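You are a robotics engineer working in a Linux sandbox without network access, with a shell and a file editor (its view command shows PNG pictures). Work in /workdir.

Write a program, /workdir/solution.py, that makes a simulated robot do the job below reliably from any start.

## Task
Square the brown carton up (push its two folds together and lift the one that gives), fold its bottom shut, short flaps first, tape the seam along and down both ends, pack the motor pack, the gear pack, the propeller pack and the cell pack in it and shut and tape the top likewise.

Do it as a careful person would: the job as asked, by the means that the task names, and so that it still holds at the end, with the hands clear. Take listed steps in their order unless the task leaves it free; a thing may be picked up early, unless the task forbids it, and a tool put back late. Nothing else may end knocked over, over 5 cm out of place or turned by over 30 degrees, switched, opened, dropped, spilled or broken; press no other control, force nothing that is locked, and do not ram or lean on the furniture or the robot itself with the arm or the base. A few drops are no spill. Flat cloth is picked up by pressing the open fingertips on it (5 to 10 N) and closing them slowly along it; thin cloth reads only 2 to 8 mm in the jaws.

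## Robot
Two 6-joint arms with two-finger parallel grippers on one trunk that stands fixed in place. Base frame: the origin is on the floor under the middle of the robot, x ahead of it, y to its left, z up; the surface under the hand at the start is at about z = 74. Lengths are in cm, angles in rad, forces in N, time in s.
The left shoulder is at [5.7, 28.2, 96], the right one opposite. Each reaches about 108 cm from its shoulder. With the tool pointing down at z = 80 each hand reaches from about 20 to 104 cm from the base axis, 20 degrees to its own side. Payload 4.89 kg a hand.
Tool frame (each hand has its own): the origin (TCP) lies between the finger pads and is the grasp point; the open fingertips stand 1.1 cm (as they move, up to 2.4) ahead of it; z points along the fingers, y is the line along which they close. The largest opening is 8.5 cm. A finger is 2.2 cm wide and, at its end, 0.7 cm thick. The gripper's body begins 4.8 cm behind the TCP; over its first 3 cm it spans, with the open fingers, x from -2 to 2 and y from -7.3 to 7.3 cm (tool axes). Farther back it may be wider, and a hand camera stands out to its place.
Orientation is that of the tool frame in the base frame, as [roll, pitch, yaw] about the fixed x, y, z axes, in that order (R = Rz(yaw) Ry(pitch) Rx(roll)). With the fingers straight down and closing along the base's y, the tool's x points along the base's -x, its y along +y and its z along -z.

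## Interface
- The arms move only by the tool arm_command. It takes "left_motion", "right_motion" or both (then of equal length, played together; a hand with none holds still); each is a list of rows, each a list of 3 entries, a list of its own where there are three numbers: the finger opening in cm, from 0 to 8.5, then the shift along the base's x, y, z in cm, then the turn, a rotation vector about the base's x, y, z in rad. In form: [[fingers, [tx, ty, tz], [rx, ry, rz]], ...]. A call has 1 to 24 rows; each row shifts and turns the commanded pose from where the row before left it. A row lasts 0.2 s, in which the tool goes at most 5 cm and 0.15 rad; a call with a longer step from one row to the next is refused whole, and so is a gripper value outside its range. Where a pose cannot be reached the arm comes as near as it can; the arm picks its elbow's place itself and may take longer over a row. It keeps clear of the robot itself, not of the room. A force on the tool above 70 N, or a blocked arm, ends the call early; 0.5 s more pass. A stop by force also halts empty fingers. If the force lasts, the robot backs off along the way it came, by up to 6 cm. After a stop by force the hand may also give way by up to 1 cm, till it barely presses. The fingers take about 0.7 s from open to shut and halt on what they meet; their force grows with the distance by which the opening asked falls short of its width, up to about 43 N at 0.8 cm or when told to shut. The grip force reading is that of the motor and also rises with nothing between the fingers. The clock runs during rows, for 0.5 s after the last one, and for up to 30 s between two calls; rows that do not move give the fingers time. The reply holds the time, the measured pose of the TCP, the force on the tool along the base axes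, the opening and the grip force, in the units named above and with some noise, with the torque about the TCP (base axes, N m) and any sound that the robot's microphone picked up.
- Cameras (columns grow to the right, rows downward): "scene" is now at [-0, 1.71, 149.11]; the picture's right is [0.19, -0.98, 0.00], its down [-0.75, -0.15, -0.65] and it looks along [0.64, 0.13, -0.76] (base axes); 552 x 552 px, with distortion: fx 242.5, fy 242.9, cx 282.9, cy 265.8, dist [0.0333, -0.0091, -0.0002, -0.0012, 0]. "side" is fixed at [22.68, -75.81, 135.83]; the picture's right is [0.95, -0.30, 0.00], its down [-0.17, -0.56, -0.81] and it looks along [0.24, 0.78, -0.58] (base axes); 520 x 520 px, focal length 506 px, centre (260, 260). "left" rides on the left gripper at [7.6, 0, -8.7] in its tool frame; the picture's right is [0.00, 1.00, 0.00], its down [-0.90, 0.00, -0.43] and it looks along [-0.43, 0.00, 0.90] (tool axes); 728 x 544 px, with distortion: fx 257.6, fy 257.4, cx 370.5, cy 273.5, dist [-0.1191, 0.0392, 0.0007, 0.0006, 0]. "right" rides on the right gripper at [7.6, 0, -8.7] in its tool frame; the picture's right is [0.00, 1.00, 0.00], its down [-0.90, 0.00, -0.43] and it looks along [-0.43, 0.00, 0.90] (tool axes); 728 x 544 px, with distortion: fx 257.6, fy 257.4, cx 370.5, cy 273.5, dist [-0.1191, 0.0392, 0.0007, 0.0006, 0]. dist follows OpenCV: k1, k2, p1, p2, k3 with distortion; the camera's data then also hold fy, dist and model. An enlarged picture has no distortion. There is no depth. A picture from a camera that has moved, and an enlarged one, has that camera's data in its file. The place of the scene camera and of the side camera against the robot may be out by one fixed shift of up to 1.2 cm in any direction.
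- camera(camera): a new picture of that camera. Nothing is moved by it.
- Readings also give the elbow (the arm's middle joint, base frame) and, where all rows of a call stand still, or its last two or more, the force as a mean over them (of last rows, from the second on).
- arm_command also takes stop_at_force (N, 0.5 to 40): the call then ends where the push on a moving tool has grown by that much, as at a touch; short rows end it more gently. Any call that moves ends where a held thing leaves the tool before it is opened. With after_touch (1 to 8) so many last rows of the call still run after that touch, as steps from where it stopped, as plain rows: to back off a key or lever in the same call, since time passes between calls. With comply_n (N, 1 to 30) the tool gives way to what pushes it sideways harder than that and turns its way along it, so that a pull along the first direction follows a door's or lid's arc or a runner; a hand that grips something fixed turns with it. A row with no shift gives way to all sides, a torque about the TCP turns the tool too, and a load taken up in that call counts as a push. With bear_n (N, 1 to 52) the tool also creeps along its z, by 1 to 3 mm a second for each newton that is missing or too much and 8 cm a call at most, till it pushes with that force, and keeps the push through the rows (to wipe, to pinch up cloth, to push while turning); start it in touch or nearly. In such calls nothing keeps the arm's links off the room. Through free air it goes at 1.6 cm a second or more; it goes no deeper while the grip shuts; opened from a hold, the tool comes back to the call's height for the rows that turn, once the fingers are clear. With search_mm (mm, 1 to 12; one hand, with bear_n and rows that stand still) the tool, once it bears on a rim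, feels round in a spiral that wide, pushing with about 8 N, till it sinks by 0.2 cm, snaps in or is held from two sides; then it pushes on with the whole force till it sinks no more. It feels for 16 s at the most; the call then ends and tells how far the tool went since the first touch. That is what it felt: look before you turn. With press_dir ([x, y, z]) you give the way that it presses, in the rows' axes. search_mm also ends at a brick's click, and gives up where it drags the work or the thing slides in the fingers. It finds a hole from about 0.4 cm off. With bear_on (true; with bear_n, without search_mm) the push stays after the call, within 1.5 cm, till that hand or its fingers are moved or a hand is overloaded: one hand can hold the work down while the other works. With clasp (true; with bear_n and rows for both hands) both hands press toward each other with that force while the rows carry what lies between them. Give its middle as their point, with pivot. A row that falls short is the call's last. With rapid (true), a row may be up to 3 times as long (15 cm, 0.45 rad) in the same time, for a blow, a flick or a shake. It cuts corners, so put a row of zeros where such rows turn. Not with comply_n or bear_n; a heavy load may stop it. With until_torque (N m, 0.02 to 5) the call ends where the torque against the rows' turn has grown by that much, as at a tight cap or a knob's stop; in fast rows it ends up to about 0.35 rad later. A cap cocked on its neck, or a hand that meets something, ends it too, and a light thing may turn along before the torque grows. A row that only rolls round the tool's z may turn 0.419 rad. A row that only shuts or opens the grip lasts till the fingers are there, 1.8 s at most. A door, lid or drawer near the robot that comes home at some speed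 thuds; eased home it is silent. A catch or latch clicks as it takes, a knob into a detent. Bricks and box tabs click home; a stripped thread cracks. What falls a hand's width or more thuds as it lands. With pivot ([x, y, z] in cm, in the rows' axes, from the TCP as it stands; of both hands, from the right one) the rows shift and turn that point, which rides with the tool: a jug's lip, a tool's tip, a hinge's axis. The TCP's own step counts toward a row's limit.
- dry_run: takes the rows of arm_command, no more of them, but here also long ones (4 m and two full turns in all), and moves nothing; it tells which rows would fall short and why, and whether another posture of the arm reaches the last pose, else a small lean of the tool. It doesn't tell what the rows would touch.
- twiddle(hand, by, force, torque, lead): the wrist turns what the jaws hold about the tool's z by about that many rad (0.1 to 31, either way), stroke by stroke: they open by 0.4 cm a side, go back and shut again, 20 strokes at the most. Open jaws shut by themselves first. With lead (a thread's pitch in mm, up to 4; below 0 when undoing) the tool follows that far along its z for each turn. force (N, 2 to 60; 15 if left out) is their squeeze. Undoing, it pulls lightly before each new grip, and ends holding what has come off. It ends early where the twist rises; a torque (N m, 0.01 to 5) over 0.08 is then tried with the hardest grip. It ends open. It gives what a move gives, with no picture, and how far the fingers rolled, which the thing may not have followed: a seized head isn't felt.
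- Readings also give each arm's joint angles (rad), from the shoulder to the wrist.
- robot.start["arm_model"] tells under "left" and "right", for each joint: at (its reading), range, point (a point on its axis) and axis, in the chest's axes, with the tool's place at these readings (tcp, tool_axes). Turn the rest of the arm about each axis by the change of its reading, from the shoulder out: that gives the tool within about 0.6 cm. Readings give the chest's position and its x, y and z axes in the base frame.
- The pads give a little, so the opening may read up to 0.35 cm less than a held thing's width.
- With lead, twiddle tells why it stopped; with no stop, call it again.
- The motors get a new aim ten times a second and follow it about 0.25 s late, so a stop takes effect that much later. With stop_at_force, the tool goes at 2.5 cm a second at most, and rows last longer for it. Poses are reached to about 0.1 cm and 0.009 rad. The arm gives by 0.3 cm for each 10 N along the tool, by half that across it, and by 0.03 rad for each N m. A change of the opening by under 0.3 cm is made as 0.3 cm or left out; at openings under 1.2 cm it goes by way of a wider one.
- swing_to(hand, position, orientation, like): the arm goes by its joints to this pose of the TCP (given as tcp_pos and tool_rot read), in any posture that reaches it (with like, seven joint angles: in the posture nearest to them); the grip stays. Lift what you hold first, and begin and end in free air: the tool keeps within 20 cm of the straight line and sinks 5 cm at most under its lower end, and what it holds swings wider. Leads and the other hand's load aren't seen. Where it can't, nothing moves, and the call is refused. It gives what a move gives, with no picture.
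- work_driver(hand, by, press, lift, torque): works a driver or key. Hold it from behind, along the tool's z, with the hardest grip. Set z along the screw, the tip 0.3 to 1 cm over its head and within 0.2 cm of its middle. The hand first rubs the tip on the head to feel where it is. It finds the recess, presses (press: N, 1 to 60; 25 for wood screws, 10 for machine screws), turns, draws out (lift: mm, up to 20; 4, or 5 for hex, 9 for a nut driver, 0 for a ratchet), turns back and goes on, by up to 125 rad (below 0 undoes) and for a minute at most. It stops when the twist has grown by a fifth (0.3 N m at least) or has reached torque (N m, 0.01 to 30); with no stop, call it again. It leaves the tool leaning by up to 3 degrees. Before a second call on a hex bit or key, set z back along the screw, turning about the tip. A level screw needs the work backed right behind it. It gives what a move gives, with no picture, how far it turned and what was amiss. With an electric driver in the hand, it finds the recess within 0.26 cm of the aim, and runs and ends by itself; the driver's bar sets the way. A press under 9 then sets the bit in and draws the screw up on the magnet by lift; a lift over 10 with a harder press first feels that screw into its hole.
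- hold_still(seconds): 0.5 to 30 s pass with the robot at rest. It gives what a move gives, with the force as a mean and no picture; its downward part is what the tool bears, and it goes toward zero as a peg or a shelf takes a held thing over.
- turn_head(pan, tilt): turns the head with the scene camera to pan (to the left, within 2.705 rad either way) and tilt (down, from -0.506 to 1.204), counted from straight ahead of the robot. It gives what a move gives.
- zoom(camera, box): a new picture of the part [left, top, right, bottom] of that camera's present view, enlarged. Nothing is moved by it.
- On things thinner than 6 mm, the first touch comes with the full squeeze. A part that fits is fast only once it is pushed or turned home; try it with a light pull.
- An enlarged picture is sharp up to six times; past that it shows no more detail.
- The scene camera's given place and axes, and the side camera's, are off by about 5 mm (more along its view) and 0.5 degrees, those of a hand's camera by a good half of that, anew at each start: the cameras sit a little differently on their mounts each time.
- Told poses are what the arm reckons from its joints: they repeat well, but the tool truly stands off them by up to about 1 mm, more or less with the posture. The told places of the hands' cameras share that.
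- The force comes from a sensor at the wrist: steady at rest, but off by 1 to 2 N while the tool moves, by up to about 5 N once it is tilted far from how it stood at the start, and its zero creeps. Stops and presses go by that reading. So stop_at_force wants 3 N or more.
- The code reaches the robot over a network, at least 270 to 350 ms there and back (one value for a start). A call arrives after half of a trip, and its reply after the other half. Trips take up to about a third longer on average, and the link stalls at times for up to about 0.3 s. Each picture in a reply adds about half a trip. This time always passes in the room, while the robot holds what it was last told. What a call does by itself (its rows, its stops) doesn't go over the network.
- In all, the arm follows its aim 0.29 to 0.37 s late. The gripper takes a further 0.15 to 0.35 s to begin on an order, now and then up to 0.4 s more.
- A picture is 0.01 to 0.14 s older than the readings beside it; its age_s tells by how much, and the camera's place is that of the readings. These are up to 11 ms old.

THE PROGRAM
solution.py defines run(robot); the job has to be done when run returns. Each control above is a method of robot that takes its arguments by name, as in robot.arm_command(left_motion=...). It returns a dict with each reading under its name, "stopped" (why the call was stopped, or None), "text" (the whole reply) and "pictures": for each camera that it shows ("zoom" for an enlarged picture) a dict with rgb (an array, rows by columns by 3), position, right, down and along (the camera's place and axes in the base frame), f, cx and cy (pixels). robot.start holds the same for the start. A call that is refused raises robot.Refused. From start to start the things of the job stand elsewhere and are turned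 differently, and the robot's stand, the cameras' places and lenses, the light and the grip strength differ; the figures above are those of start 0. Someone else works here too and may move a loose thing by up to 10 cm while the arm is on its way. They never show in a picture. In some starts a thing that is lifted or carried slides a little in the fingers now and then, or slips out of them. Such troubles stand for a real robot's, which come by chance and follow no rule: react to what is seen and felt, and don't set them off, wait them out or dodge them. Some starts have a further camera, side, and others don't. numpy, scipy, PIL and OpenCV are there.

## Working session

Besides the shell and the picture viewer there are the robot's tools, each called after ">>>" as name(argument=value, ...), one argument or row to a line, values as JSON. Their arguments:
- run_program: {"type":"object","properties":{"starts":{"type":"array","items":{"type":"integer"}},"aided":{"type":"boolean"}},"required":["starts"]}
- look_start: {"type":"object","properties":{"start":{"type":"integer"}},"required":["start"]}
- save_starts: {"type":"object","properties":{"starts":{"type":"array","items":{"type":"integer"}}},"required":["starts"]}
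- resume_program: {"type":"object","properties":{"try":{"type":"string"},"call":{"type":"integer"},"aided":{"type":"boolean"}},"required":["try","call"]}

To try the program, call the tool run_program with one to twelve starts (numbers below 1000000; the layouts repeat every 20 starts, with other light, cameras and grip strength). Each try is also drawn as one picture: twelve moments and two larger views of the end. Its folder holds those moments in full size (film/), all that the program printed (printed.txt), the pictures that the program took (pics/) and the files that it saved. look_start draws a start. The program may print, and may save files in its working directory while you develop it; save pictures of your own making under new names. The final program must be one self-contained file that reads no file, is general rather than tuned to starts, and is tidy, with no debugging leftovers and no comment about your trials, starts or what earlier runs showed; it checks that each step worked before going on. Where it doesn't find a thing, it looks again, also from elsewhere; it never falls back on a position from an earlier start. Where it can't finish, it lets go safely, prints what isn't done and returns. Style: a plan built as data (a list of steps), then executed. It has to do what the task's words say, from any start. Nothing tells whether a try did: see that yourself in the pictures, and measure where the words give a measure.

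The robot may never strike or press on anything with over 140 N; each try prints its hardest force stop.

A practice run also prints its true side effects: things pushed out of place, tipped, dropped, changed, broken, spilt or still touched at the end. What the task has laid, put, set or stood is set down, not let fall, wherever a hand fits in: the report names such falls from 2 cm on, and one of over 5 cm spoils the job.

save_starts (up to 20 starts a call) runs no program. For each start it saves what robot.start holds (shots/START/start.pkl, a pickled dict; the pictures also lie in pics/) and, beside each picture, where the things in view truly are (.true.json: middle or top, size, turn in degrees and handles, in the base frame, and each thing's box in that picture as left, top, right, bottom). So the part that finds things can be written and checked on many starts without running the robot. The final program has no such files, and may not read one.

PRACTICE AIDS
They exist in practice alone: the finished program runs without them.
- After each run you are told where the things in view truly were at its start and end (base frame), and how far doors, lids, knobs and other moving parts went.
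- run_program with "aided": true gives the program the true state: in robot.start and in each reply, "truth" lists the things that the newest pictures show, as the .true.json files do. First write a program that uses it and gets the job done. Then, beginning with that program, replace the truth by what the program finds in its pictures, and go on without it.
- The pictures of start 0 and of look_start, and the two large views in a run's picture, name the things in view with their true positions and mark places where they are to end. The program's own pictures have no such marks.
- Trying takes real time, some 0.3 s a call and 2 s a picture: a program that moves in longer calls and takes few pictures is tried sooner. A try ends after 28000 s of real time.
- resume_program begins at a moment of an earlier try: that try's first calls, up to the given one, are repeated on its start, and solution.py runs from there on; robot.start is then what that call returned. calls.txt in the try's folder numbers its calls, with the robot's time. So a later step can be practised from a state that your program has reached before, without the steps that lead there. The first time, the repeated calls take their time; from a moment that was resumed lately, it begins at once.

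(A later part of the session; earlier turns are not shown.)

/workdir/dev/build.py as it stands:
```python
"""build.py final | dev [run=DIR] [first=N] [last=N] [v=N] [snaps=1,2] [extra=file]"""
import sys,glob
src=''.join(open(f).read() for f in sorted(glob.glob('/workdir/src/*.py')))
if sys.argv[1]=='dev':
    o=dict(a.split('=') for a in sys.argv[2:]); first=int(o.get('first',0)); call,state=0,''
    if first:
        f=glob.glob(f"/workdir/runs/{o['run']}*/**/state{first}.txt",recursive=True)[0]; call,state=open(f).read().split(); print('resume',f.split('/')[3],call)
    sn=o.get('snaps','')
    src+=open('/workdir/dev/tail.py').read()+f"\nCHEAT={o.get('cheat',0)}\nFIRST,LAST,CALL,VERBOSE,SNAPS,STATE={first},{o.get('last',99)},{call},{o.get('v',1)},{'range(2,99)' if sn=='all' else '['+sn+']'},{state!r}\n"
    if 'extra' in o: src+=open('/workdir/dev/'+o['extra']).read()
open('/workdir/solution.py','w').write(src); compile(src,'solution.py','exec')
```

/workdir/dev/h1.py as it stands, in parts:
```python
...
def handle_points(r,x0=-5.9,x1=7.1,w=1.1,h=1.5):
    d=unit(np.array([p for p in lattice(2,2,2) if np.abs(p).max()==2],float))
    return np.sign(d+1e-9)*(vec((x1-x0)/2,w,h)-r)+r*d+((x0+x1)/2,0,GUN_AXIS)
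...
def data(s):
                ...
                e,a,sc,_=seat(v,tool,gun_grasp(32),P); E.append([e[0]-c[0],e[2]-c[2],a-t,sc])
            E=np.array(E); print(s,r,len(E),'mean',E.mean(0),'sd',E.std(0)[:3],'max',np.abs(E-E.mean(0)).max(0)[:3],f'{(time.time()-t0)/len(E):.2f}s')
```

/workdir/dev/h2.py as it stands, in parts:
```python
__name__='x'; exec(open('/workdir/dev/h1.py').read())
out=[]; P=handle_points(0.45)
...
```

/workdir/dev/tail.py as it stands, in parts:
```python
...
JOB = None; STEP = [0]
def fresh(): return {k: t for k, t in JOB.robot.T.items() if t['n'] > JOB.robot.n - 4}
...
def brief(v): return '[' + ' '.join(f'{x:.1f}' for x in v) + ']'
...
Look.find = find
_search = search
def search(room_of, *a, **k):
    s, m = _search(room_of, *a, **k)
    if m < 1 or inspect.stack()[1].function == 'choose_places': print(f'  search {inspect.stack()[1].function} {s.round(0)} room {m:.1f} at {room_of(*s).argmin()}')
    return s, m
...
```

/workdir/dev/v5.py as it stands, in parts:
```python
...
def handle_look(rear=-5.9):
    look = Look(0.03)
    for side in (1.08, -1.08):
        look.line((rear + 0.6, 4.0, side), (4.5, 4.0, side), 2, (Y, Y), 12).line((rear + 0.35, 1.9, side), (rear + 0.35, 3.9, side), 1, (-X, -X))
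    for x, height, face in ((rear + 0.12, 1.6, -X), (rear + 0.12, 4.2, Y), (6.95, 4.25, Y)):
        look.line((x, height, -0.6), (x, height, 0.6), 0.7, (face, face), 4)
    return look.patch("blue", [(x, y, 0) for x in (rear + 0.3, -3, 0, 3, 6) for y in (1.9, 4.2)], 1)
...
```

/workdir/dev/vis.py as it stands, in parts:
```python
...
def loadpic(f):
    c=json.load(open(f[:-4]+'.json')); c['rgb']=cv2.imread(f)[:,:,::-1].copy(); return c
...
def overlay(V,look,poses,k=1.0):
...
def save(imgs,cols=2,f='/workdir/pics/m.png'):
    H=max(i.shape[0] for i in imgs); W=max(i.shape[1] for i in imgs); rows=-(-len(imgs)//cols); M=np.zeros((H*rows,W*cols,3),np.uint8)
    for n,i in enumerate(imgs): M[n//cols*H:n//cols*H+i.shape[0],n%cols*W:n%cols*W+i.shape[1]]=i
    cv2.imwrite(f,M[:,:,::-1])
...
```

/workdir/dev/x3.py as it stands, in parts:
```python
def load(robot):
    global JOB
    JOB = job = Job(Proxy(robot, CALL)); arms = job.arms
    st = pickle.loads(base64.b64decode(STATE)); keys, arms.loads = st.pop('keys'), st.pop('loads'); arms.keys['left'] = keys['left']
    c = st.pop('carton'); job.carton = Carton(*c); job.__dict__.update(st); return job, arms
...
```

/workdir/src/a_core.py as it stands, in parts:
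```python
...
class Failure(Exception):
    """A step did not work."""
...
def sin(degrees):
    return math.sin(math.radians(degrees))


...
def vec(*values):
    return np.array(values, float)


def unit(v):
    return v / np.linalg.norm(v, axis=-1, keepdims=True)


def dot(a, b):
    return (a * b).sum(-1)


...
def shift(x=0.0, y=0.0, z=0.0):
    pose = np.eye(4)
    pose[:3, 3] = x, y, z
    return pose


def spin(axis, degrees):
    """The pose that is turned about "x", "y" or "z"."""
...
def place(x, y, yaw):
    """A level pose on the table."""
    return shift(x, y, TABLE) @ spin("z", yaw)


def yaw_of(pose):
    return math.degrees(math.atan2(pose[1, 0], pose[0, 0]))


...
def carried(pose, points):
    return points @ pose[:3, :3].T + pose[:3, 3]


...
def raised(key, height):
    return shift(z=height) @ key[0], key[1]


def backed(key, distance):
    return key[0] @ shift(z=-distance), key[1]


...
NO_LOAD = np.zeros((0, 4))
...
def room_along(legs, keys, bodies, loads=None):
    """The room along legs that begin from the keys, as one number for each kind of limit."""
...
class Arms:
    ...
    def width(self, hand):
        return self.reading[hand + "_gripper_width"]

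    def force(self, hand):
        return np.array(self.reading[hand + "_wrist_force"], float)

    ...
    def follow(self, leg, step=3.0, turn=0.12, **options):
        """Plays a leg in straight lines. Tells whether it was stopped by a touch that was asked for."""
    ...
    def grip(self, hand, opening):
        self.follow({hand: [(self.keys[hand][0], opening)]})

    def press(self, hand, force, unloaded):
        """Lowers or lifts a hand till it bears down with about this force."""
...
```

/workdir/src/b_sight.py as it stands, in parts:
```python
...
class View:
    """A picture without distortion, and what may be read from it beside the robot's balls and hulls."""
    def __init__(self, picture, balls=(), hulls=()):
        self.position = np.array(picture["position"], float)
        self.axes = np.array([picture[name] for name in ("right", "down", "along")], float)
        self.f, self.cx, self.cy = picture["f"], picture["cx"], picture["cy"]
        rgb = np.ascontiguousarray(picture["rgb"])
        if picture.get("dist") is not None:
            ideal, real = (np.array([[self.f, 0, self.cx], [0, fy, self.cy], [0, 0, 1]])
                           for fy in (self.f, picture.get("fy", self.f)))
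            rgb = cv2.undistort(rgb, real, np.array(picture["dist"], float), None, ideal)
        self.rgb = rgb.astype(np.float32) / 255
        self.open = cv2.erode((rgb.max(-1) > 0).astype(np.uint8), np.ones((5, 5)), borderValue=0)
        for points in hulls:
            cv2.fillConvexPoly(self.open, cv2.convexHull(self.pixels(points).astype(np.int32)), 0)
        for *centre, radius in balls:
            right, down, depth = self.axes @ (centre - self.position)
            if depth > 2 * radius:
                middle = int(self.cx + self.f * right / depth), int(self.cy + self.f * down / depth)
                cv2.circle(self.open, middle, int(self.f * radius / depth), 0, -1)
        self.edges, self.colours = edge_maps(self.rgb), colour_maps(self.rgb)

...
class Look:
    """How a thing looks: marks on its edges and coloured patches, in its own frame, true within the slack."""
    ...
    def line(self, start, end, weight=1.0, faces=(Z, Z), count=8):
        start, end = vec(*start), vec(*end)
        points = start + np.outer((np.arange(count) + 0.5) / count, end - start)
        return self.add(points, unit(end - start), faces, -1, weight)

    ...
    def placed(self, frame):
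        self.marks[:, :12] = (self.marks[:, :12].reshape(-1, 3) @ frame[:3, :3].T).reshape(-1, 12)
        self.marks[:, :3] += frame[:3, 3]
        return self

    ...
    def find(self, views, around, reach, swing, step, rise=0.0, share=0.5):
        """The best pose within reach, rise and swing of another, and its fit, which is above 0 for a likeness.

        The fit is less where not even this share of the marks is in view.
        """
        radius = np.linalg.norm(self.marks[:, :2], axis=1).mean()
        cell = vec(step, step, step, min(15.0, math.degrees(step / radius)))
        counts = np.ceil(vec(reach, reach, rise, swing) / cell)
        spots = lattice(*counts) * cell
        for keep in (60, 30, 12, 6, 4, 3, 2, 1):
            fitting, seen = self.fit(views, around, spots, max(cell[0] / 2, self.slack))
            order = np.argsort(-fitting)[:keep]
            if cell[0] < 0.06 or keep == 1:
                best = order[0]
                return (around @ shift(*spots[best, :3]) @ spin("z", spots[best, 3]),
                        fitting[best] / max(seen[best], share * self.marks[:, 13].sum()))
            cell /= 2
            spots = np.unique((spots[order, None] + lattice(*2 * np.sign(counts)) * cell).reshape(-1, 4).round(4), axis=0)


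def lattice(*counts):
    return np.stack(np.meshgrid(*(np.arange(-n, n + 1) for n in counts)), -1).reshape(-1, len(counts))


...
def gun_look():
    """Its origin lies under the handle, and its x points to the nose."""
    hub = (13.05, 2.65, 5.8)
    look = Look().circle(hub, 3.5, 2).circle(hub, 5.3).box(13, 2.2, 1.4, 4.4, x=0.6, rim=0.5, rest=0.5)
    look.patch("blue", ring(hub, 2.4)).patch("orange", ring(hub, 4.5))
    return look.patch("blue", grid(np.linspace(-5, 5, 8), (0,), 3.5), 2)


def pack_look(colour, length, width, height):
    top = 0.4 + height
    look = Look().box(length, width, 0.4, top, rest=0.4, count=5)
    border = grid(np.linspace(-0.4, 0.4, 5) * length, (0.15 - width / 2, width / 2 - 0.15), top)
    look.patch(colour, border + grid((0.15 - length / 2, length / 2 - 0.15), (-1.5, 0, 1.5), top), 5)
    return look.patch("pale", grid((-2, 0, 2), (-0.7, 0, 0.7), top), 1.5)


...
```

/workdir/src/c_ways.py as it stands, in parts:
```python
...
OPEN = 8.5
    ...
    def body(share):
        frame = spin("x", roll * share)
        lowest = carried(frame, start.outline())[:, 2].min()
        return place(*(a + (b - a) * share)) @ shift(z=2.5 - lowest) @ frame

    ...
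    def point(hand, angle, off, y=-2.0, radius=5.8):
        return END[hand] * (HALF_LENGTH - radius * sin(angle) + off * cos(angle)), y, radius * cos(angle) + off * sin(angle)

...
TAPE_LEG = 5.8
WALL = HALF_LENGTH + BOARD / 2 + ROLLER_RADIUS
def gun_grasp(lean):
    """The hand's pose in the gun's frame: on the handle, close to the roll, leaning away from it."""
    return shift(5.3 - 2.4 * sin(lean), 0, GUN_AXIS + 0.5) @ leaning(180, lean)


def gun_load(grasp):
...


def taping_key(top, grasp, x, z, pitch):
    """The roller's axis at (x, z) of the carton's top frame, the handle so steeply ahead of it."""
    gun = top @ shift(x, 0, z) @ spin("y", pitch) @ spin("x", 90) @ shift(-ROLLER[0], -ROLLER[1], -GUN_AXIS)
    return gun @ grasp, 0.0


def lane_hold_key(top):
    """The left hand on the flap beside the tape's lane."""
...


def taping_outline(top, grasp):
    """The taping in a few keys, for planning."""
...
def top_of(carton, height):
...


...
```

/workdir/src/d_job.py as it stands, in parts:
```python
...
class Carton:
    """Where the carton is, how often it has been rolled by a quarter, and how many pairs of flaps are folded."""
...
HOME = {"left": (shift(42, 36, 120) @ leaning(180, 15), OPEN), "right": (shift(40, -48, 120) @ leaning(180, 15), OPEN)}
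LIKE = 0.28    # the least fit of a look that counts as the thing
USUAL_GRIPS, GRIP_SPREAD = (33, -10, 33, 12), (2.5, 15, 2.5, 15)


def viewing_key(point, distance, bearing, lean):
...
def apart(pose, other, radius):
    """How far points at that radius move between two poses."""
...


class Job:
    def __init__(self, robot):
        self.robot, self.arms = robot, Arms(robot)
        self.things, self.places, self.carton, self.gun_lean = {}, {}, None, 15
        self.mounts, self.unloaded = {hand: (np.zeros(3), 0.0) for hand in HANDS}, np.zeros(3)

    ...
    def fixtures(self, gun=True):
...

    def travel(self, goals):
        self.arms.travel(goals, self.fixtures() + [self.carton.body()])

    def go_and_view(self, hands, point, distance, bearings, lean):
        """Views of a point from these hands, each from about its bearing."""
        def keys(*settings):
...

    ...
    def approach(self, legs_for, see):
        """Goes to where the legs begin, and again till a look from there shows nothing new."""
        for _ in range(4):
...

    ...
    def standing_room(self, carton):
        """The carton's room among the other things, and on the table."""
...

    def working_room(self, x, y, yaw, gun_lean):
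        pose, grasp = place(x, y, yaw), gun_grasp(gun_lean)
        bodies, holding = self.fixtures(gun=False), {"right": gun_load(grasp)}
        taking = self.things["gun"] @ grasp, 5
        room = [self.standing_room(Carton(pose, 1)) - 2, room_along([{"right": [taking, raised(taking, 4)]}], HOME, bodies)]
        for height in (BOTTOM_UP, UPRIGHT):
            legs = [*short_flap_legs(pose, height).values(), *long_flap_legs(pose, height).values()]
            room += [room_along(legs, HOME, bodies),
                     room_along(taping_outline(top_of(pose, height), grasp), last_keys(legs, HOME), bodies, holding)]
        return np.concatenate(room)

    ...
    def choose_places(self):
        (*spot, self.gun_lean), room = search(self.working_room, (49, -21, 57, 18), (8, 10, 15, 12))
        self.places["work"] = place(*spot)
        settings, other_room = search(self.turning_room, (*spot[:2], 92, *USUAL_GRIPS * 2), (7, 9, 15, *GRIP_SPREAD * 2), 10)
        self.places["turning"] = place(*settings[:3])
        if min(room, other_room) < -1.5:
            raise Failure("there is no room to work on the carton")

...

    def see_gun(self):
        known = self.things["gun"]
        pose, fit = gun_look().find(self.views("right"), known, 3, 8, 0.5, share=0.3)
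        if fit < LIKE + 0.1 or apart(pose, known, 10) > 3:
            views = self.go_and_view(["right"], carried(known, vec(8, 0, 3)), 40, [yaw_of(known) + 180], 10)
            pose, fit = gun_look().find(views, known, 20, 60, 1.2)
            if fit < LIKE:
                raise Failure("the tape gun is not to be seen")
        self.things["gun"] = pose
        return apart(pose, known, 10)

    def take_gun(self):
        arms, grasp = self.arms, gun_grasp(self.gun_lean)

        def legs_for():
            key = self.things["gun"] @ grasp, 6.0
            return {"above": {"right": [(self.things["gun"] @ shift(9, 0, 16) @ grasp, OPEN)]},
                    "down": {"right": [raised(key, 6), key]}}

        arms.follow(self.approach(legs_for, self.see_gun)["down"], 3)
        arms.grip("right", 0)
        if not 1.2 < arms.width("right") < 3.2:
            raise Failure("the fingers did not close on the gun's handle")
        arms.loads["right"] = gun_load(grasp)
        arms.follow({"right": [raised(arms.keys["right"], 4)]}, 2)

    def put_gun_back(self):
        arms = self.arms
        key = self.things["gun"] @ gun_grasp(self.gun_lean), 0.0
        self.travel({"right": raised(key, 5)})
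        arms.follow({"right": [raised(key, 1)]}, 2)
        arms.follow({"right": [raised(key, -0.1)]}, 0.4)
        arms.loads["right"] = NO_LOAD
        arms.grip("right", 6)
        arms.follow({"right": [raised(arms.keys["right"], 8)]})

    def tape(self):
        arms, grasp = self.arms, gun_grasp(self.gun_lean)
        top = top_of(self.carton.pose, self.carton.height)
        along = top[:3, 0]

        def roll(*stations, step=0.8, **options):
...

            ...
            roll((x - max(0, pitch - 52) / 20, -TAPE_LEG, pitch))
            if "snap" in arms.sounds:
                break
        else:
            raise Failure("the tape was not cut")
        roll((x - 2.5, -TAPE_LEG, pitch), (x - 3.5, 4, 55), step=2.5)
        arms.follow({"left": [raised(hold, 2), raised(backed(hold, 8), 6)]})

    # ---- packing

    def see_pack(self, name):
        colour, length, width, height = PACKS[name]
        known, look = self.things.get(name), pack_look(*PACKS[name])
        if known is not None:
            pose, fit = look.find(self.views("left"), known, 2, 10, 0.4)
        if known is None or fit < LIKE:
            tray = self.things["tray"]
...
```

View /workdir/pics/m.png

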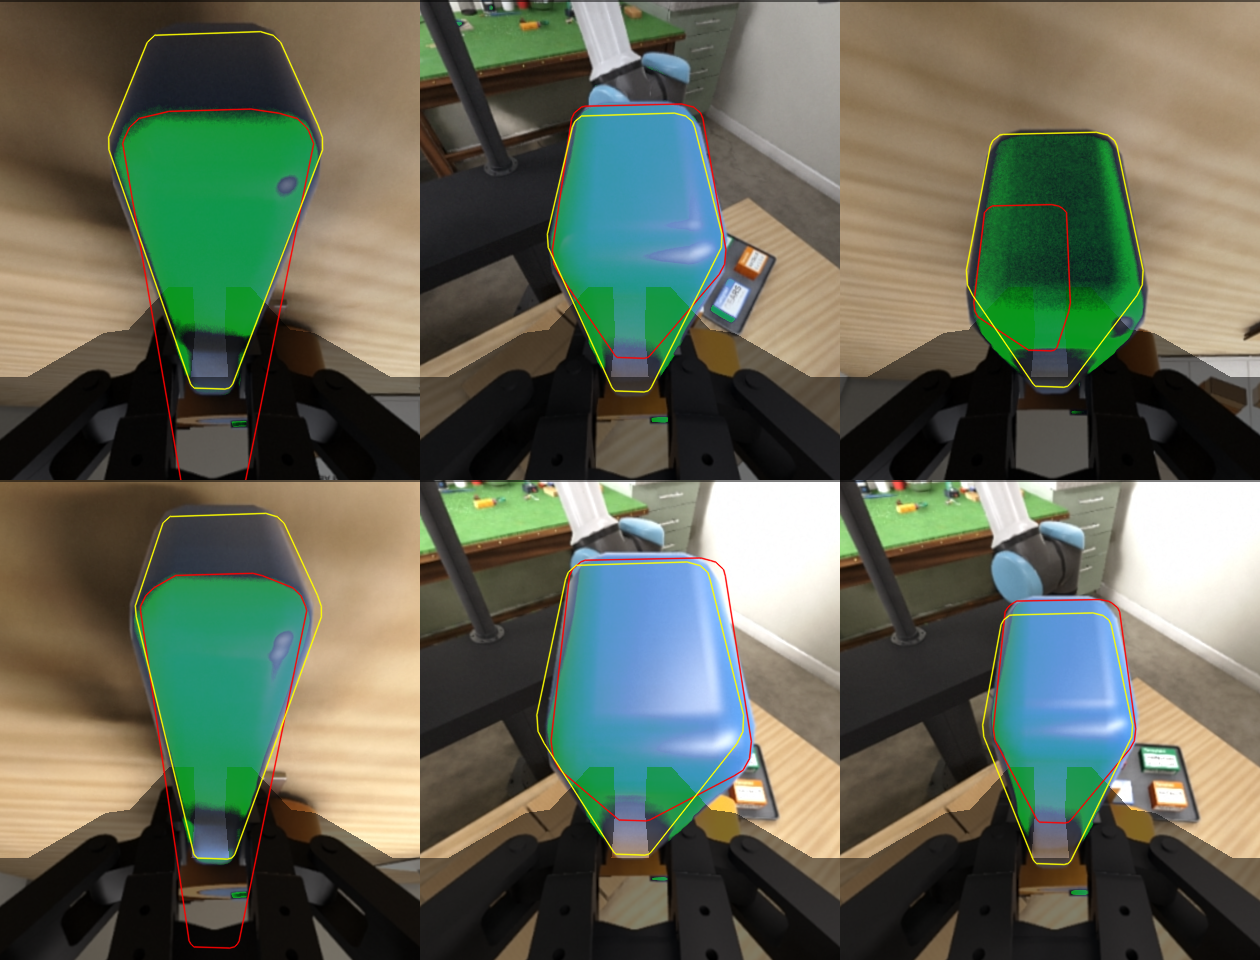

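```bash
cd /workdir && python3 - <<'E'
import re
p='/workdir/src/b_sight.py'; s=open(p).read()
s=s.replace('''        counts = np.ceil(vec(reach, reach, rise, swing) / cell)''','''        counts = np.ceil(vec(*np.broadcast_to(reach, 2), rise, swing) / cell)''')
s=s.replace('''def pack_look(''','''def handle_look(view, gun):
    """The outline that the gun's rounded handle has in a view, if the gun is about there."""
    normals = unit(np.array([point for point in lattice(2, 2, 2) if abs(point).max() == 2], float))
    points = np.sign(normals + 1e-9) * (6.05, 0.65, 1.05) + 0.45 * normals + (0.6, 0, 2.9)
    pixels = view.pixels(carried(gun, points)).astype(np.float32)
    hull = cv2.convexHull(pixels, returnPoints=False)[:, 0]
    look, eye = Look(), unit(carried(np.linalg.inv(gun), view.position))
    for i, j in zip(hull, np.roll(hull, 1)):
        start, end = sorted((points[i], points[j]), key=lambda point: point[0])
        length = np.linalg.norm(end - start)
        if length > 1 and start[0] < 0:
            look.line(start, start + unit(end - start) * min(length, 7), min(length, 3), (eye, eye), 12)
    return look


def pack_look(''')
open(p,'w').write(s)
E
cat > dev/h3.py <<'E'
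__name__='x'; exec(open('/workdir/dev/h1.py').read())
def seat(v,tool,grasp):
    frame=shift(*grasp[:3,3])@spin('x',-90); gun=tool@np.linalg.inv(grasp)
    for reach,swing in ((2.5,14),(0.4,2)):
        pose,fit=handle_look(v,gun).placed(np.linalg.inv(frame)).find([v],gun@frame,(reach,0),swing,0.1,rise=0.2)
        gun=pose@np.linalg.inv(frame)
    return gun,fit
for s in (1,3,5,8,10):
    E=[]; t0=time.time()
    for n,v,tool,c,t in data(s):
        gun,fit=seat(v,tool,gun_grasp(32)); g=np.linalg.inv(tool@np.linalg.inv(gun_grasp(32)))@gun
        e=carried(g,vec(9.45,1.7,2.9))-(9.45,1.7,2.9); a=np.degrees(np.arctan2(-g[2,0],g[0,0])); E.append([e[0]-c[0],e[1]-c[1],e[2]-c[2],a-t,fit])
    E=np.array(E); print(s,len(E),'mean',E.mean(0),'sd',E.std(0),'max',np.abs(E-E.mean(0)).max(0),f'{(time.time()-t0)/len(E):.2f}s')
E
OMP_NUM_THREADS=1 python3 dev/h3.py
```

```text
1 18 mean [-0.01 -0.01 -0.05  0.15  0.4 ] sd [0.05 0.05 0.19 1.6  0.06] max [0.12 0.14 0.51 3.89 0.14] 0.58s
3 18 mean [ 0.01  0.03 -0.14 -0.07  0.48] sd [0.06 0.05 0.1  0.77 0.07] max [0.11 0.12 0.2  2.09 0.12] 0.56s
5 17 mean [-0.05  0.04 -0.08 -0.1   0.42] sd [0.05 0.05 0.39 3.78 0.06] max [ 0.1   0.11  1.51 14.89  0.11] 0.57s
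8 8 mean [-0.06 -0.06  0.05 -0.5   0.51] sd [0.05 0.07 0.1  0.51 0.05] max [0.11 0.11 0.15 0.86 0.08] 0.53s
10 18 mean [-0.04 -0.03  0.11 -2.12  0.38] sd [0.09 0.09 0.51 5.11 0.12] max [ 0.25  0.13  1.47 15.48  0.32] 0.43s
```

```bash
cd /workdir && cat > dev/h3.py <<'E'
__name__='x'; exec(open('/workdir/dev/h1.py').read())
def seat(v,tool,grasp):
    frame=shift(*grasp[:3,3])@spin('x',-90); gun=tool@np.linalg.inv(grasp); found=[]
    for turn in (0,5,10,15):
        pose=gun@frame@spin('z',turn)
        for reach,swing in ((2.5,4),(0.3,1.5)):
            pose,fit=handle_look(v,pose@np.linalg.inv(frame)).placed(np.linalg.inv(frame)).find([v],pose,(reach,0),swing,0.1,rise=0.2,share=0.8)
        found.append((fit,pose@np.linalg.inv(frame)))
    return max(found,key=lambda f:f[0])[::-1]
out=[]
for s in (1,3,5,8,10):
    E=[]; t0=time.time()
    for n,v,tool,c,t in data(s):
        gun,fit=seat(v,tool,gun_grasp(32)); g=np.linalg.inv(tool@np.linalg.inv(gun_grasp(32)))@gun
        e=carried(g,vec(9.45,1.7,2.9))-(9.45,1.7,2.9); a=np.degrees(np.arctan2(-g[2,0],g[0,0])); E.append([e[0]-c[0],e[1]-c[1],e[2]-c[2],a-t,fit])
        if abs(a-t)>2: print('  ',s,n,c,t,e,a,fit); out.append(overlay([v],handle_look(v,gun),[gun])[0][:480,160:580])
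    E=np.array(E); print(s,len(E),'mean',E.mean(0),'sd',E.std(0),'max',np.abs(E-E.mean(0)).max(0),f'{(time.time()-t0)/len(E):.2f}s')
if out: save(out[:6],3)
E
OMP_NUM_THREADS=1 python3 dev/h3.py
```

```text
   1 18 [ 0.2  0.  -0.1] 0 [ 0.17 -0.    0.36] -3.7434 0.3632324163818445
   1 31 [ 1.2 -0.  -0.5] 5 [ 1.14  0.   -1.26] 9.733899999999997 0.4067405917800253
   1 47 [ 0.2 -0.   0. ] 0 [0.17 0.   0.36] -3.7434000000000007 0.33346283412622
1 18 mean [-0.02 -0.01 -0.15  0.71  0.35] sd [0.05 0.05 0.25 1.92 0.03] max [0.13 0.14 0.61 4.45 0.06] 1.34s
3 18 mean [ 0.01  0.03 -0.17  0.1   0.43] sd [0.06 0.05 0.13 0.89 0.05] max [0.1  0.12 0.24 1.79 0.08] 1.29s
   5 17 [ 0.2 -0.   0.1] 0 [ 0.08  0.   -0.19] 2.0446999999999997 0.35254726137434467
   5 22 [ 1.3 -0.  -0. ] 3 [ 1.16  0.05 -0.74] 5.565200000000002 0.39880938573001684
   5 27 [ 1.2 -0.1 -0.1] 3 [ 1.16  0.05 -0.74] 5.565199999999998 0.3983835556115993
   5 30 [ 1.3 -0.  -0.3] 4 [ 1.18  0.05 -0.88] 6.9346 0.3952171411418413
5 17 mean [-0.05  0.04 -0.26  1.26  0.37] sd [0.06 0.06 0.2  0.85 0.03] max [0.11 0.11 0.48 1.68 0.06] 1.57s
8 8 mean [-0.07 -0.06 -0.04 -0.05  0.48] sd [0.06 0.07 0.17 1.01 0.04] max [0.12 0.11 0.31 1.86 0.06] 1.75s
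   10 43 [ 0.4  0.  -0. ] 0 [ 0.32  0.05 -0.28] 2.6132 0.34827074885713905
10 18 mean [-0.02 -0.01 -0.14  0.1   0.37] sd [0.05 0.08 0.13 1.06 0.05] max [0.13 0.11 0.25 2.51 0.1 ] 1.92s
```

View /workdir/pics/m.png

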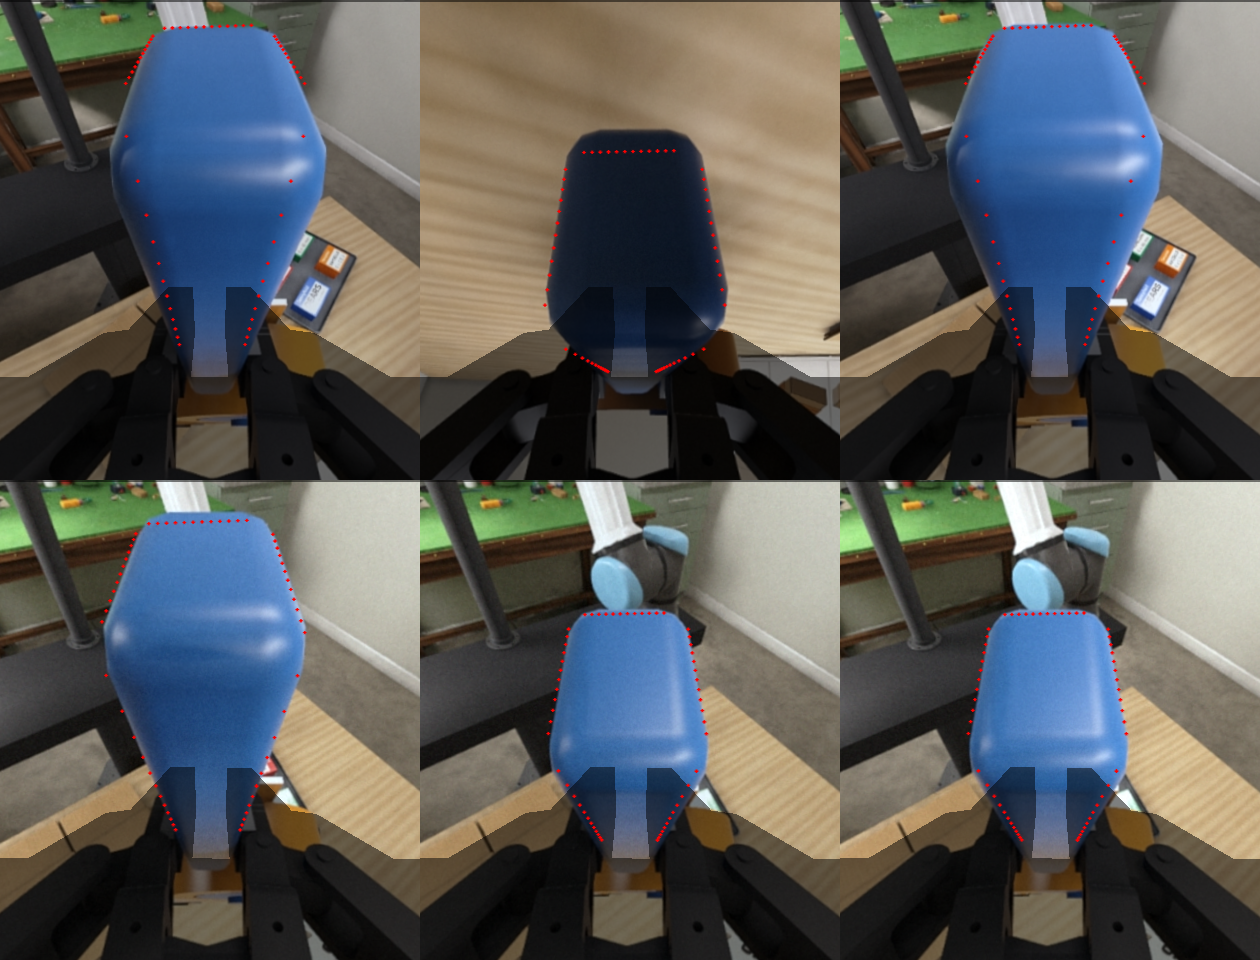

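```bash
cd /workdir && cat > dev/h3.py <<'E'
__name__='x'; exec(open('/workdir/dev/h1.py').read())
def seat(view,tool,grasp,P):
    red,_,blue=cv2.split(view.rgb); blueness=(blue-red)/(blue+red+0.1)
    def gun(slide,turn,aside):
        pads=shift(*grasp[:3,3]); return tool@np.linalg.inv(grasp)@pads@spin('y',turn)@np.linalg.inv(pads)@shift(slide,aside)
    def fit(seat,blur,maps):
        hull=cv2.convexHull(view.pixels(carried(gun(*seat),P)).astype(np.float32))[:,0]
        hull=np.vstack([hull,hull[:1]]); gone=np.append(0,np.linalg.norm(np.diff(hull,axis=0),axis=1).cumsum())
        u,v=(np.interp(np.linspace(0,gone[-1],161),gone,c).astype(np.float32)[None] for c in hull.T)
        normal=unit(np.stack([-np.gradient(v[0]),np.gradient(u[0])],-1))
        return np.tanh(blur*dot(cv2.remap(maps,u,v,cv2.INTER_LINEAR)[0],normal)/0.06).mean()
    seats=lattice(8,8,0)*(0.2,1.2,0)+(1,7,0); cell=vec(0.2,1.2,0.1)
    for blur in (6,3,2,1.5):
        soft=cv2.GaussianBlur(blueness,(0,0),blur); maps=np.dstack(np.gradient(soft)[::-1])
        fits=np.array([fit(s,blur,maps) for s in seats]); best=seats[np.argsort(-fits)[:3]]
        cell/=2; seats=np.unique((best[:,None]+lattice(2,2,2)*cell).reshape(-1,3).round(4),axis=0)
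    return gun(*best[0]),fits.max()
for r,x0 in ((0.45,-5.9),(0.6,-5.9)):
  P=handle_points(r,x0); out=[]
  for s in (1,3,5,8,10):
    E=[]; t0=time.time()
    for n,v,tool,c,t in data(s):
        gun,fit=seat(v,tool,gun_grasp(32),P); g=np.linalg.inv(tool@np.linalg.inv(gun_grasp(32)))@gun
        e=carried(g,vec(9.45,1.7,2.9))-(9.45,1.7,2.9); a=np.degrees(np.arctan2(-g[2,0],g[0,0])); E.append([e[0]-c[0],e[1]-c[1],e[2]-c[2],a-t,fit])
    E=np.array(E); print(r,s,len(E),'mean',E.mean(0),'sd',E.std(0),'max',np.abs(E-E.mean(0)).max(0),f'{(time.time()-t0)/len(E):.2f}s')
E
OMP_NUM_THREADS=1 python3 dev/h3.py
```

```text
0.45 1 18 mean [-0.01 -0.01 -0.14  0.85  0.57] sd [0.04 0.05 0.1  0.49 0.03] max [0.12 0.14 0.27 0.85 0.06] 0.44s
0.45 3 18 mean [ 0.02  0.03 -0.23  0.75  0.65] sd [0.06 0.05 0.14 0.81 0.03] max [0.13 0.14 0.45 2.9  0.07] 0.40s
0.45 5 17 mean [-0.04  0.05 -0.26  1.53  0.65] sd [0.08 0.05 0.15 0.62 0.03] max [0.15 0.12 0.37 1.32 0.04] 0.41s
0.45 8 8 mean [-0.05 -0.06 -0.01  0.06  0.72] sd [0.06 0.08 0.12 0.45 0.02] max [0.14 0.12 0.19 0.84 0.03] 0.45s
0.45 10 18 mean [-0.01 -0.   -0.23  1.06  0.58] sd [0.06 0.07 0.14 0.57 0.06] max [0.14 0.1  0.3  1.19 0.12] 0.44s
0.6 1 18 mean [-0.15 -0.01 -0.22  1.72  0.57] sd [0.05 0.05 0.11 0.51 0.04] max [0.14 0.14 0.28 0.98 0.1 ] 0.47s
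0.6 3 18 mean [-0.12  0.04 -0.32  1.69  0.67] sd [0.05 0.05 0.12 0.72 0.04] max [0.1  0.13 0.34 2.11 0.1 ] 0.48s
0.6 5 17 mean [-0.2   0.05 -0.33  2.31  0.66] sd [0.07 0.05 0.15 0.6  0.02] max [0.15 0.11 0.39 1.14 0.04] 0.49s
0.6 8 8 mean [-0.2  -0.07 -0.13  1.28  0.72] sd [0.06 0.08 0.11 0.46 0.02] max [0.11 0.12 0.15 0.97 0.03] 0.53s
0.6 10 18 mean [-0.17 -0.01 -0.3   1.88  0.59] sd [0.06 0.08 0.13 0.5  0.06] max [0.15 0.11 0.26 1.07 0.12] 0.49s
```

```bash
cd /workdir && python3 - <<'E'
p='/workdir/src/b_sight.py'; s=open(p).read()
a=s.index('def handle_look('); b=s.index('def pack_look(')
s=s[:a]+'''def grasp_seen(view, tool, grasp):
    """The hand's pose in the frame of the gun that it holds, from the outline of the blue handle, and the fit.

    Since the given grasp, the gun may have slid along its handle and turned about the pads.
    """
    normals = unit(np.array([point for point in lattice(2, 2, 2) if abs(point).max() == 2], float))
    handle = np.sign(normals + 1e-9) * (6.15, 0.75, 1.15) + 0.35 * normals + (0.6, 0, 2.9)
    red, _, blue = cv2.split(view.rgb)

    def grasp_at(slide, turn, aside):
        return shift(*grasp[:3, 3] - (slide, aside, 0)) @ spin("y", -turn) @ shift(*-grasp[:3, 3]) @ grasp

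    def fit(seat, slopes):
        pixels = view.pixels(carried(tool @ np.linalg.inv(grasp_at(*seat)), handle))
        hull = cv2.convexHull(pixels.astype(np.float32))[:, 0]
        hull = np.vstack([hull, hull[:1]])
        gone = np.append(0, np.linalg.norm(np.diff(hull, axis=0), axis=1).cumsum())
        u, v = (np.interp(np.linspace(0, gone[-1], 161), gone, side).astype(np.float32) for side in hull.T)
        inward = unit(np.stack([-np.gradient(v), np.gradient(u)], -1))
        return np.tanh(dot(cv2.remap(slopes, u[None], v[None], cv2.INTER_LINEAR)[0], inward)).mean() * gone[-1] / 850

    cell = vec(0.2, 1.2, 0.1)
    seats = lattice(10, 8, 0) * cell + (0.8, 6, 0)
    for blur in (6, 3, 2, 1.5):
        blueness = cv2.GaussianBlur((blue - red) / (blue + red + 0.1), (0, 0), blur)
        slopes = np.dstack(np.gradient(blueness)[::-1]) * view.filled[..., None] * np.float32(blur / 0.06)
        fits = np.array([fit(seat, slopes) - 0.01 * abs(seat[0]) for seat in seats])
        best, cell = seats[np.argsort(-fits)[:3]], cell / 2
        seats = np.unique((best[:, None] + lattice(2, 2, 2) * cell).reshape(-1, 3).round(4), axis=0)
    return grasp_at(*best[0, :2], 0), fits.max()


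'''+s[b:]
s=s.replace('''        self.open = cv2.erode((rgb.max(-1) > 0).astype(np.uint8), np.ones((5, 5)), borderValue=0)
''','''        self.filled = cv2.erode((rgb.max(-1) > 0).astype(np.uint8), np.ones((5, 5)), borderValue=0)
        self.open = self.filled.copy()
''')
s=s.replace("vec(*np.broadcast_to(reach, 2), rise, swing)","vec(reach, reach, rise, swing)")
open(p,'w').write(s)
E
cat > dev/h3.py <<'E'
__name__='x'; exec(open('/workdir/dev/h1.py').read())
for s in (1,3,5,8,10):
    E=[]; t0=time.time()
    for n,v,tool,c,t in data(s):
        G,fit=grasp_seen(v,tool,gun_grasp(32)); g=gun_grasp(32)@np.linalg.inv(G)
        e=carried(g,vec(9.45,1.7,2.9))-(9.45,1.7,2.9); a=np.degrees(np.arctan2(-g[2,0],g[0,0])); E.append([e[0]-c[0],e[2]-c[2],a-t,fit])
    E=np.array(E); print(s,len(E),'mean',E.mean(0),'sd',E.std(0),'max',np.abs(E-E.mean(0)).max(0),f'{(time.time()-t0)/len(E):.2f}s')
for s in (1,5):
    st=pickle.load(open(f'/workdir/shots/{s}/start.pkl','rb')); pose=shift(*st['right_tcp_pos']); pose[:3,:3]=Rotation.from_euler('xyz',st['right_tool_rot']).as_matrix()
    def cam(c):
        T=shift(*c['position']); T[:3,:3]=Rotation.from_matrix(np.array([c['right'],c['down'],c['along']]).T).as_matrix(); return T
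    d=f'/workdir/runs/045_start{s}'; mount=np.linalg.inv(pose)@cam(json.load(open(d+'/pics/000_right.json'))); cal=np.array(re.findall(r'calibrate \[(.*?)\]',open(d+'/printed.txt').read())[1].split(),float); o=''
    for f in sorted(glob.glob(d+'/pics/*_right.png'))[2:]:
        p=loadpic(f); tool=cam(p)@np.linalg.inv(mount); v=View(p); v.position-=tool[:3,:3]@cal
        G,fit=grasp_seen(v,tool,gun_grasp(20)); g=gun_grasp(20)@np.linalg.inv(G); o+=f" ({carried(g,vec(9.45,1.7,2.9))[0]-9.45:.1f} {np.degrees(np.arctan2(-g[2,0],g[0,0])):.0f} {fit:.2f})"
    print(s,o)
E
OMP_NUM_THREADS=1 python3 dev/h3.py
```

```text
1 18 mean [ 0.08 -0.09  0.28  0.58] sd [0.04 0.13 0.82 0.07] max [0.08 0.32 2.37 0.22] 0.47s
3 18 mean [ 0.11 -0.18  0.2   0.62] sd [0.06 0.15 0.92 0.05] max [0.12 0.51 3.35 0.11] 0.48s
5 17 mean [ 0.05 -0.2   0.89  0.63] sd [0.07 0.16 0.66 0.08] max [0.14 0.38 1.56 0.17] 0.48s
8 8 mean [ 0.04  0.07 -0.73  0.6 ] sd [0.06 0.11 0.51 0.03] max [0.11 0.17 0.93 0.05] 0.46s
10 18 mean [ 0.08 -0.16  0.4   0.56] sd [0.05 0.14 0.69 0.08] max [0.11 0.33 1.6  0.13] 0.44s
1  (2.1 17 0.06) (1.0 11 0.02) (0.2 -0 0.84) (0.2 0 0.85) (0.3 1 0.85) (2.0 17 0.06) (1.2 -6 0.04) (0.2 -0 0.88) (0.2 0 0.88) (0.3 6 0.89) (2.0 17 0.06) (1.2 -6 0.04) (0.3 3 0.38) (0.2 2 0.38) (0.2 2 0.38)
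5  (1.0 12 0.08) (0.2 -0 0.92) (0.2 -0 0.92) (0.4 2 0.95) (1.0 13 0.08) (1.1 11 0.38) (1.1 11 0.38) (-1.2 17 0.17)
```

```bash
cd /workdir && python3 - <<'E'
p='/workdir/src/c_ways.py'; s=open(p).read()
s=s.replace('''def taping_key(''','''def standing_keys(gun, grasp, draw, turn):
    """The gun is stood up, so that it hangs from the fingers. Its nose stays just off the table meanwhile."""
    return [(gun @ shift(4.5 - draw * share, 0, 0.8 + 20.3 * sin(72 * share)) @ spin("z", turn * share)
             @ spin("y", 72 * share) @ shift(-4.5) @ grasp, 0.0) for share in np.linspace(0, 1, 9)]


def taping_key(''')
open(p,'w').write(s)
p='/workdir/src/d_job.py'; s=open(p).read()
s=s.replace("self.things, self.places, self.carton, self.gun_lean = {}, {}, None, 15","self.things, self.places, self.carton, self.grasp = {}, {}, None, None")
s=s.replace('''    def working_room(self, x, y, yaw, gun_lean):
        pose, grasp = place(x, y, yaw), gun_grasp(gun_lean)
        bodies, holding = self.fixtures(gun=False), {"right": gun_load(grasp)}
        taking = self.things["gun"] @ grasp, 5
        room = [self.standing_room(Carton(pose, 1)) - 2, room_along([{"right": [taking, raised(taking, 4)]}], HOME, bodies)]
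''','''    def standing_up_room(self, gun, grasp, carton, keys, draw, turn):
        way = standing_keys(gun, grasp, draw, turn)
        return room_along([{"right": [raised(way[0], 8), *way[::2]]}], keys, self.fixtures(gun=False) + [carton.body()],
                          {"right": gun_load(grasp)})

    def working_room(self, x, y, yaw, gun_lean, *standing):
        pose, grasp = place(x, y, yaw), gun_grasp(gun_lean)
        bodies, holding = self.fixtures(gun=False), {"right": gun_load(grasp)}
        room = [self.standing_room(Carton(pose, 1)) - 2,
                self.standing_up_room(self.things["gun"], grasp, Carton(pose, 1, 2), HOME, *standing)]
''')
s=s.replace('''        (*spot, self.gun_lean), room = search(self.working_room, (49, -21, 57, 18), (8, 10, 15, 12))
        self.places["work"] = place(*spot)
        settings, other_room = search(self.turning_room, (*spot[:2], 92,''','''        settings, room = search(self.working_room, (49, -21, 57, *USUAL_GUN), (8, 10, 15, *GUN_SPREAD))
        self.places["work"] = place(*settings[:3])
        settings, other_room = search(self.turning_room, (*settings[:2], 92,''')
s=s.replace('''USUAL_GRIPS, GRIP_SPREAD = (33, -10, 33, 12), (2.5, 15, 2.5, 15)
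''','''USUAL_GRIPS, GRIP_SPREAD = (33, -10, 33, 12), (2.5, 15, 2.5, 15)
USUAL_GUN, GUN_SPREAD = (26, 0, -15), (9, 6, 30)    # the hand's lean; how the gun is drawn back and turned
''')
a=s.index('    def see_gun(self):'); b=s.index('    # ---- packing')
s=s[:a]+'''    def see_gun(self):
        known, look = self.things["gun"], gun_look()
        pose, fit = look.find(self.views("right"), known, 3, 8, 0.5, share=0.4)
        if fit < LIKE or apart(pose, known, 10) > 3:
            views = self.go_and_view(["right"], carried(known, vec(8, 0, 3)), 40, [yaw_of(known) + 180], 5)
            pose, fit = look.find(views, known @ shift(8), 24, 180, 1.5)
            if fit < 0.9 * LIKE:
                raise Failure("the tape gun is not to be seen")
        self.things["gun"] = pose
        return apart(pose, known, 10)

    def see_grasp(self):
        """Looks at how the gun sits in the fingers now."""
        grasp, fit = grasp_seen(self.views("right")[0], self.arms.pose("right"), self.grasp)
        if fit < 0.35:
            raise Failure("the gun does not sit in the fingers as it should")
        self.grasp, self.arms.loads["right"] = grasp, gun_load(grasp)

    def take_gun(self):
        arms = self.arms
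        top = top_of(self.carton.pose, self.carton.height)

        def room_of(lean, *standing):
            grasp = gun_grasp(lean)
            return np.append(self.standing_up_room(self.things["gun"], grasp, self.carton, arms.keys, *standing),
                             room_along(taping_outline(top, grasp), arms.keys, self.fixtures(gun=False),
                                        {"right": gun_load(grasp)}))

        def legs_for():
            (lean, *standing), _ = search(room_of, USUAL_GUN, GUN_SPREAD, 5, 24)
            self.grasp = gun_grasp(lean)
            key = self.things["gun"] @ self.grasp, 6.0
            return {"above": {"right": [raised((key[0], OPEN), 9)]}, "near": {"right": [raised(key, 7)]},
                    "down": {"right": [key]}, "up": {"right": standing_keys(self.things["gun"], self.grasp, *standing)}}

        legs = self.approach(legs_for, self.see_gun)
        self.places.setdefault("gun", self.things["gun"])
        arms.follow(legs["near"])
        if arms.follow(legs["down"], 0.5, stop_at_force=10):
            raise Failure("the fingers met something on their way to the gun's handle")
        arms.grip("right", 0)
        if not 1.6 < arms.width("right") < 2.8:
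            raise Failure("the fingers did not close on the gun's handle")
        self.see_grasp()
        arms.follow(legs["up"], 2, 0.1)
        arms.follow({"right": [raised(arms.keys["right"], 3)]})

    def put_gun_back(self):
        arms, home = self.arms, self.places["gun"]
        standing, _ = search(lambda *standing: self.standing_up_room(home, self.grasp, self.carton, arms.keys, *standing),
                             USUAL_GUN[1:], GUN_SPREAD[1:], 4, 20)
        self.travel({"right": raised(standing_keys(home, self.grasp, *standing)[-1], 4)}, 3, 0.1)
        self.see_grasp()
        arms.follow({"right": standing_keys(home, self.grasp, *standing)[::-1]}, 2, 0.1)
        arms.follow({"right": [(shift(z=-0.2) @ home @ self.grasp, 0.0)]}, 0.3, stop_at_force=8)
        arms.loads["right"], self.things["gun"] = NO_LOAD, home
        arms.grip("right", 6)
        arms.follow({"right": [raised(arms.keys["right"], 9)]})

    def tape(self):
        arms = self.arms
        top = top_of(self.carton.pose, self.carton.height)

        def roll(*stations, step=0.8, **options):
            return arms.follow({"right": [taping_key(top, self.grasp, *at) for at in stations]}, step, 0.07, **options)

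        def felt():
            return (arms.force("right") - free) @ top[:3, :3]

        self.travel({"right": taping_key(top, self.grasp, 14, 4, 87)}, 3, 0.1)
        self.see_grasp()
        roll((14, 3, 90), (13.2, -TAPE_LEG, 95), step=2.5)
        arms.press("left", 12, self.unloaded)
        free, x = arms.force("right"), WALL
        arms.sounds.clear()
        for wanted in (7, 8.5, 10):
            for _ in range(8):
                roll((x, -TAPE_LEG, 95))
                if felt()[0] > wanted - 0.5:
                    break
                x -= np.clip((wanted - felt()[0]) / 12, 0.1, 0.5)
            roll((x, -1.0, 95))
            if "rip" in arms.sounds:
                break
            roll((x + 1.5, -1, 95), (x + 1.5, -TAPE_LEG, 95), step=1.5)
        else:
            raise Failure("the tape did not take hold")
        pushing = felt()[0]
        for z in np.arange(0.1, 4, 0.35):
            roll((x, z, 95))
            if felt()[0] < 0.6 * pushing:
                break
        x += pushing / 9
        arms.press("left", 8, self.unloaded)
        for at, pitch in ((x - 1.3, 90), (x - 2.2, 84), (8, 77), (6.5, 73), (5, 70)):
            z -= np.clip((8 - felt()[2]) / 35, -0.4, 0.3) if at < x - 2 else -0.15
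            roll((at, z, pitch))
        hold = lane_hold_key(top)
        arms.follow({"left": [raised(arms.keys["left"], 2.5), raised(hold, 2.5), raised(hold, 0.5)]}, 2.5)
        unloaded = arms.force("left")
        arms.follow({"left": [raised(hold, -0.2)]}, 0.4)
        arms.press("left", 7, unloaded)
        for at, pitch in ((1, 70), (-3, 70), (-7, 57), (-10, 47)):
            z -= np.clip((8 - felt()[2]) / 35, -0.4, 0.3)
            roll((at, z, pitch), step=1.2)
        x -= 2 * WALL
        roll((x + 1, z + 0.1, 45), (x + 0.3, z - 0.3, 40), (x, -0.4, 36))
        for down in (-1.5, -3.2, -TAPE_LEG):
            x += np.clip((4 + felt()[0]) / 20, -0.3, 0.3)
            roll((x, down, 35))
        for pitch in (45, 53, 60, 68):
            roll((x - max(0, pitch - 52) / 20, -TAPE_LEG, pitch))
            if "snap" in arms.sounds:
                break
        else:
            raise Failure("the tape was not cut")
        roll((x - 2.5, -TAPE_LEG, pitch), (x - 3.5, 4, 55), step=2.5)
        arms.follow({"left": [raised(hold, 2), raised(backed(hold, 8), 6)]})

'''+s[b:]
s=s.replace('''    def travel(self, goals):
        self.arms.travel(goals, self.fixtures() + [self.carton.body()])''','''    def travel(self, goals, *pace):
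        self.arms.travel(goals, self.fixtures() + [self.carton.body()], *pace)''')
open(p,'w').write(s)
p='/workdir/dev/tail.py'; s=open(p).read()
s=s.replace("_search = search\n",'''_gs = grasp_seen
def grasp_seen(view, tool, grasp):
    G, fit = _gs(view, tool, grasp); g = grasp @ np.linalg.inv(G); t = fresh().get('blue tape gun')
    e = brief(carried(np.linalg.inv(tool @ np.linalg.inv(G)), np.array(t['centre'], float)) - (9.45, 1.7, 2.9)) if t else ''
    print(f'  {JOB.robot.n} grasp slide {carried(g, grasp[:3, 3])[0] - grasp[0, 3]:.1f} turn {np.degrees(np.arctan2(-g[2, 0], g[0, 0])):.1f} fit {fit:.2f} err {e}')
    return G, fit
_search = search
''')
open(p,'w').write(s)
E
python3 dev/build.py dev run=041 first=7 last=10 v=2 snaps=8,9
```

```text
resume 041_start8 71
```

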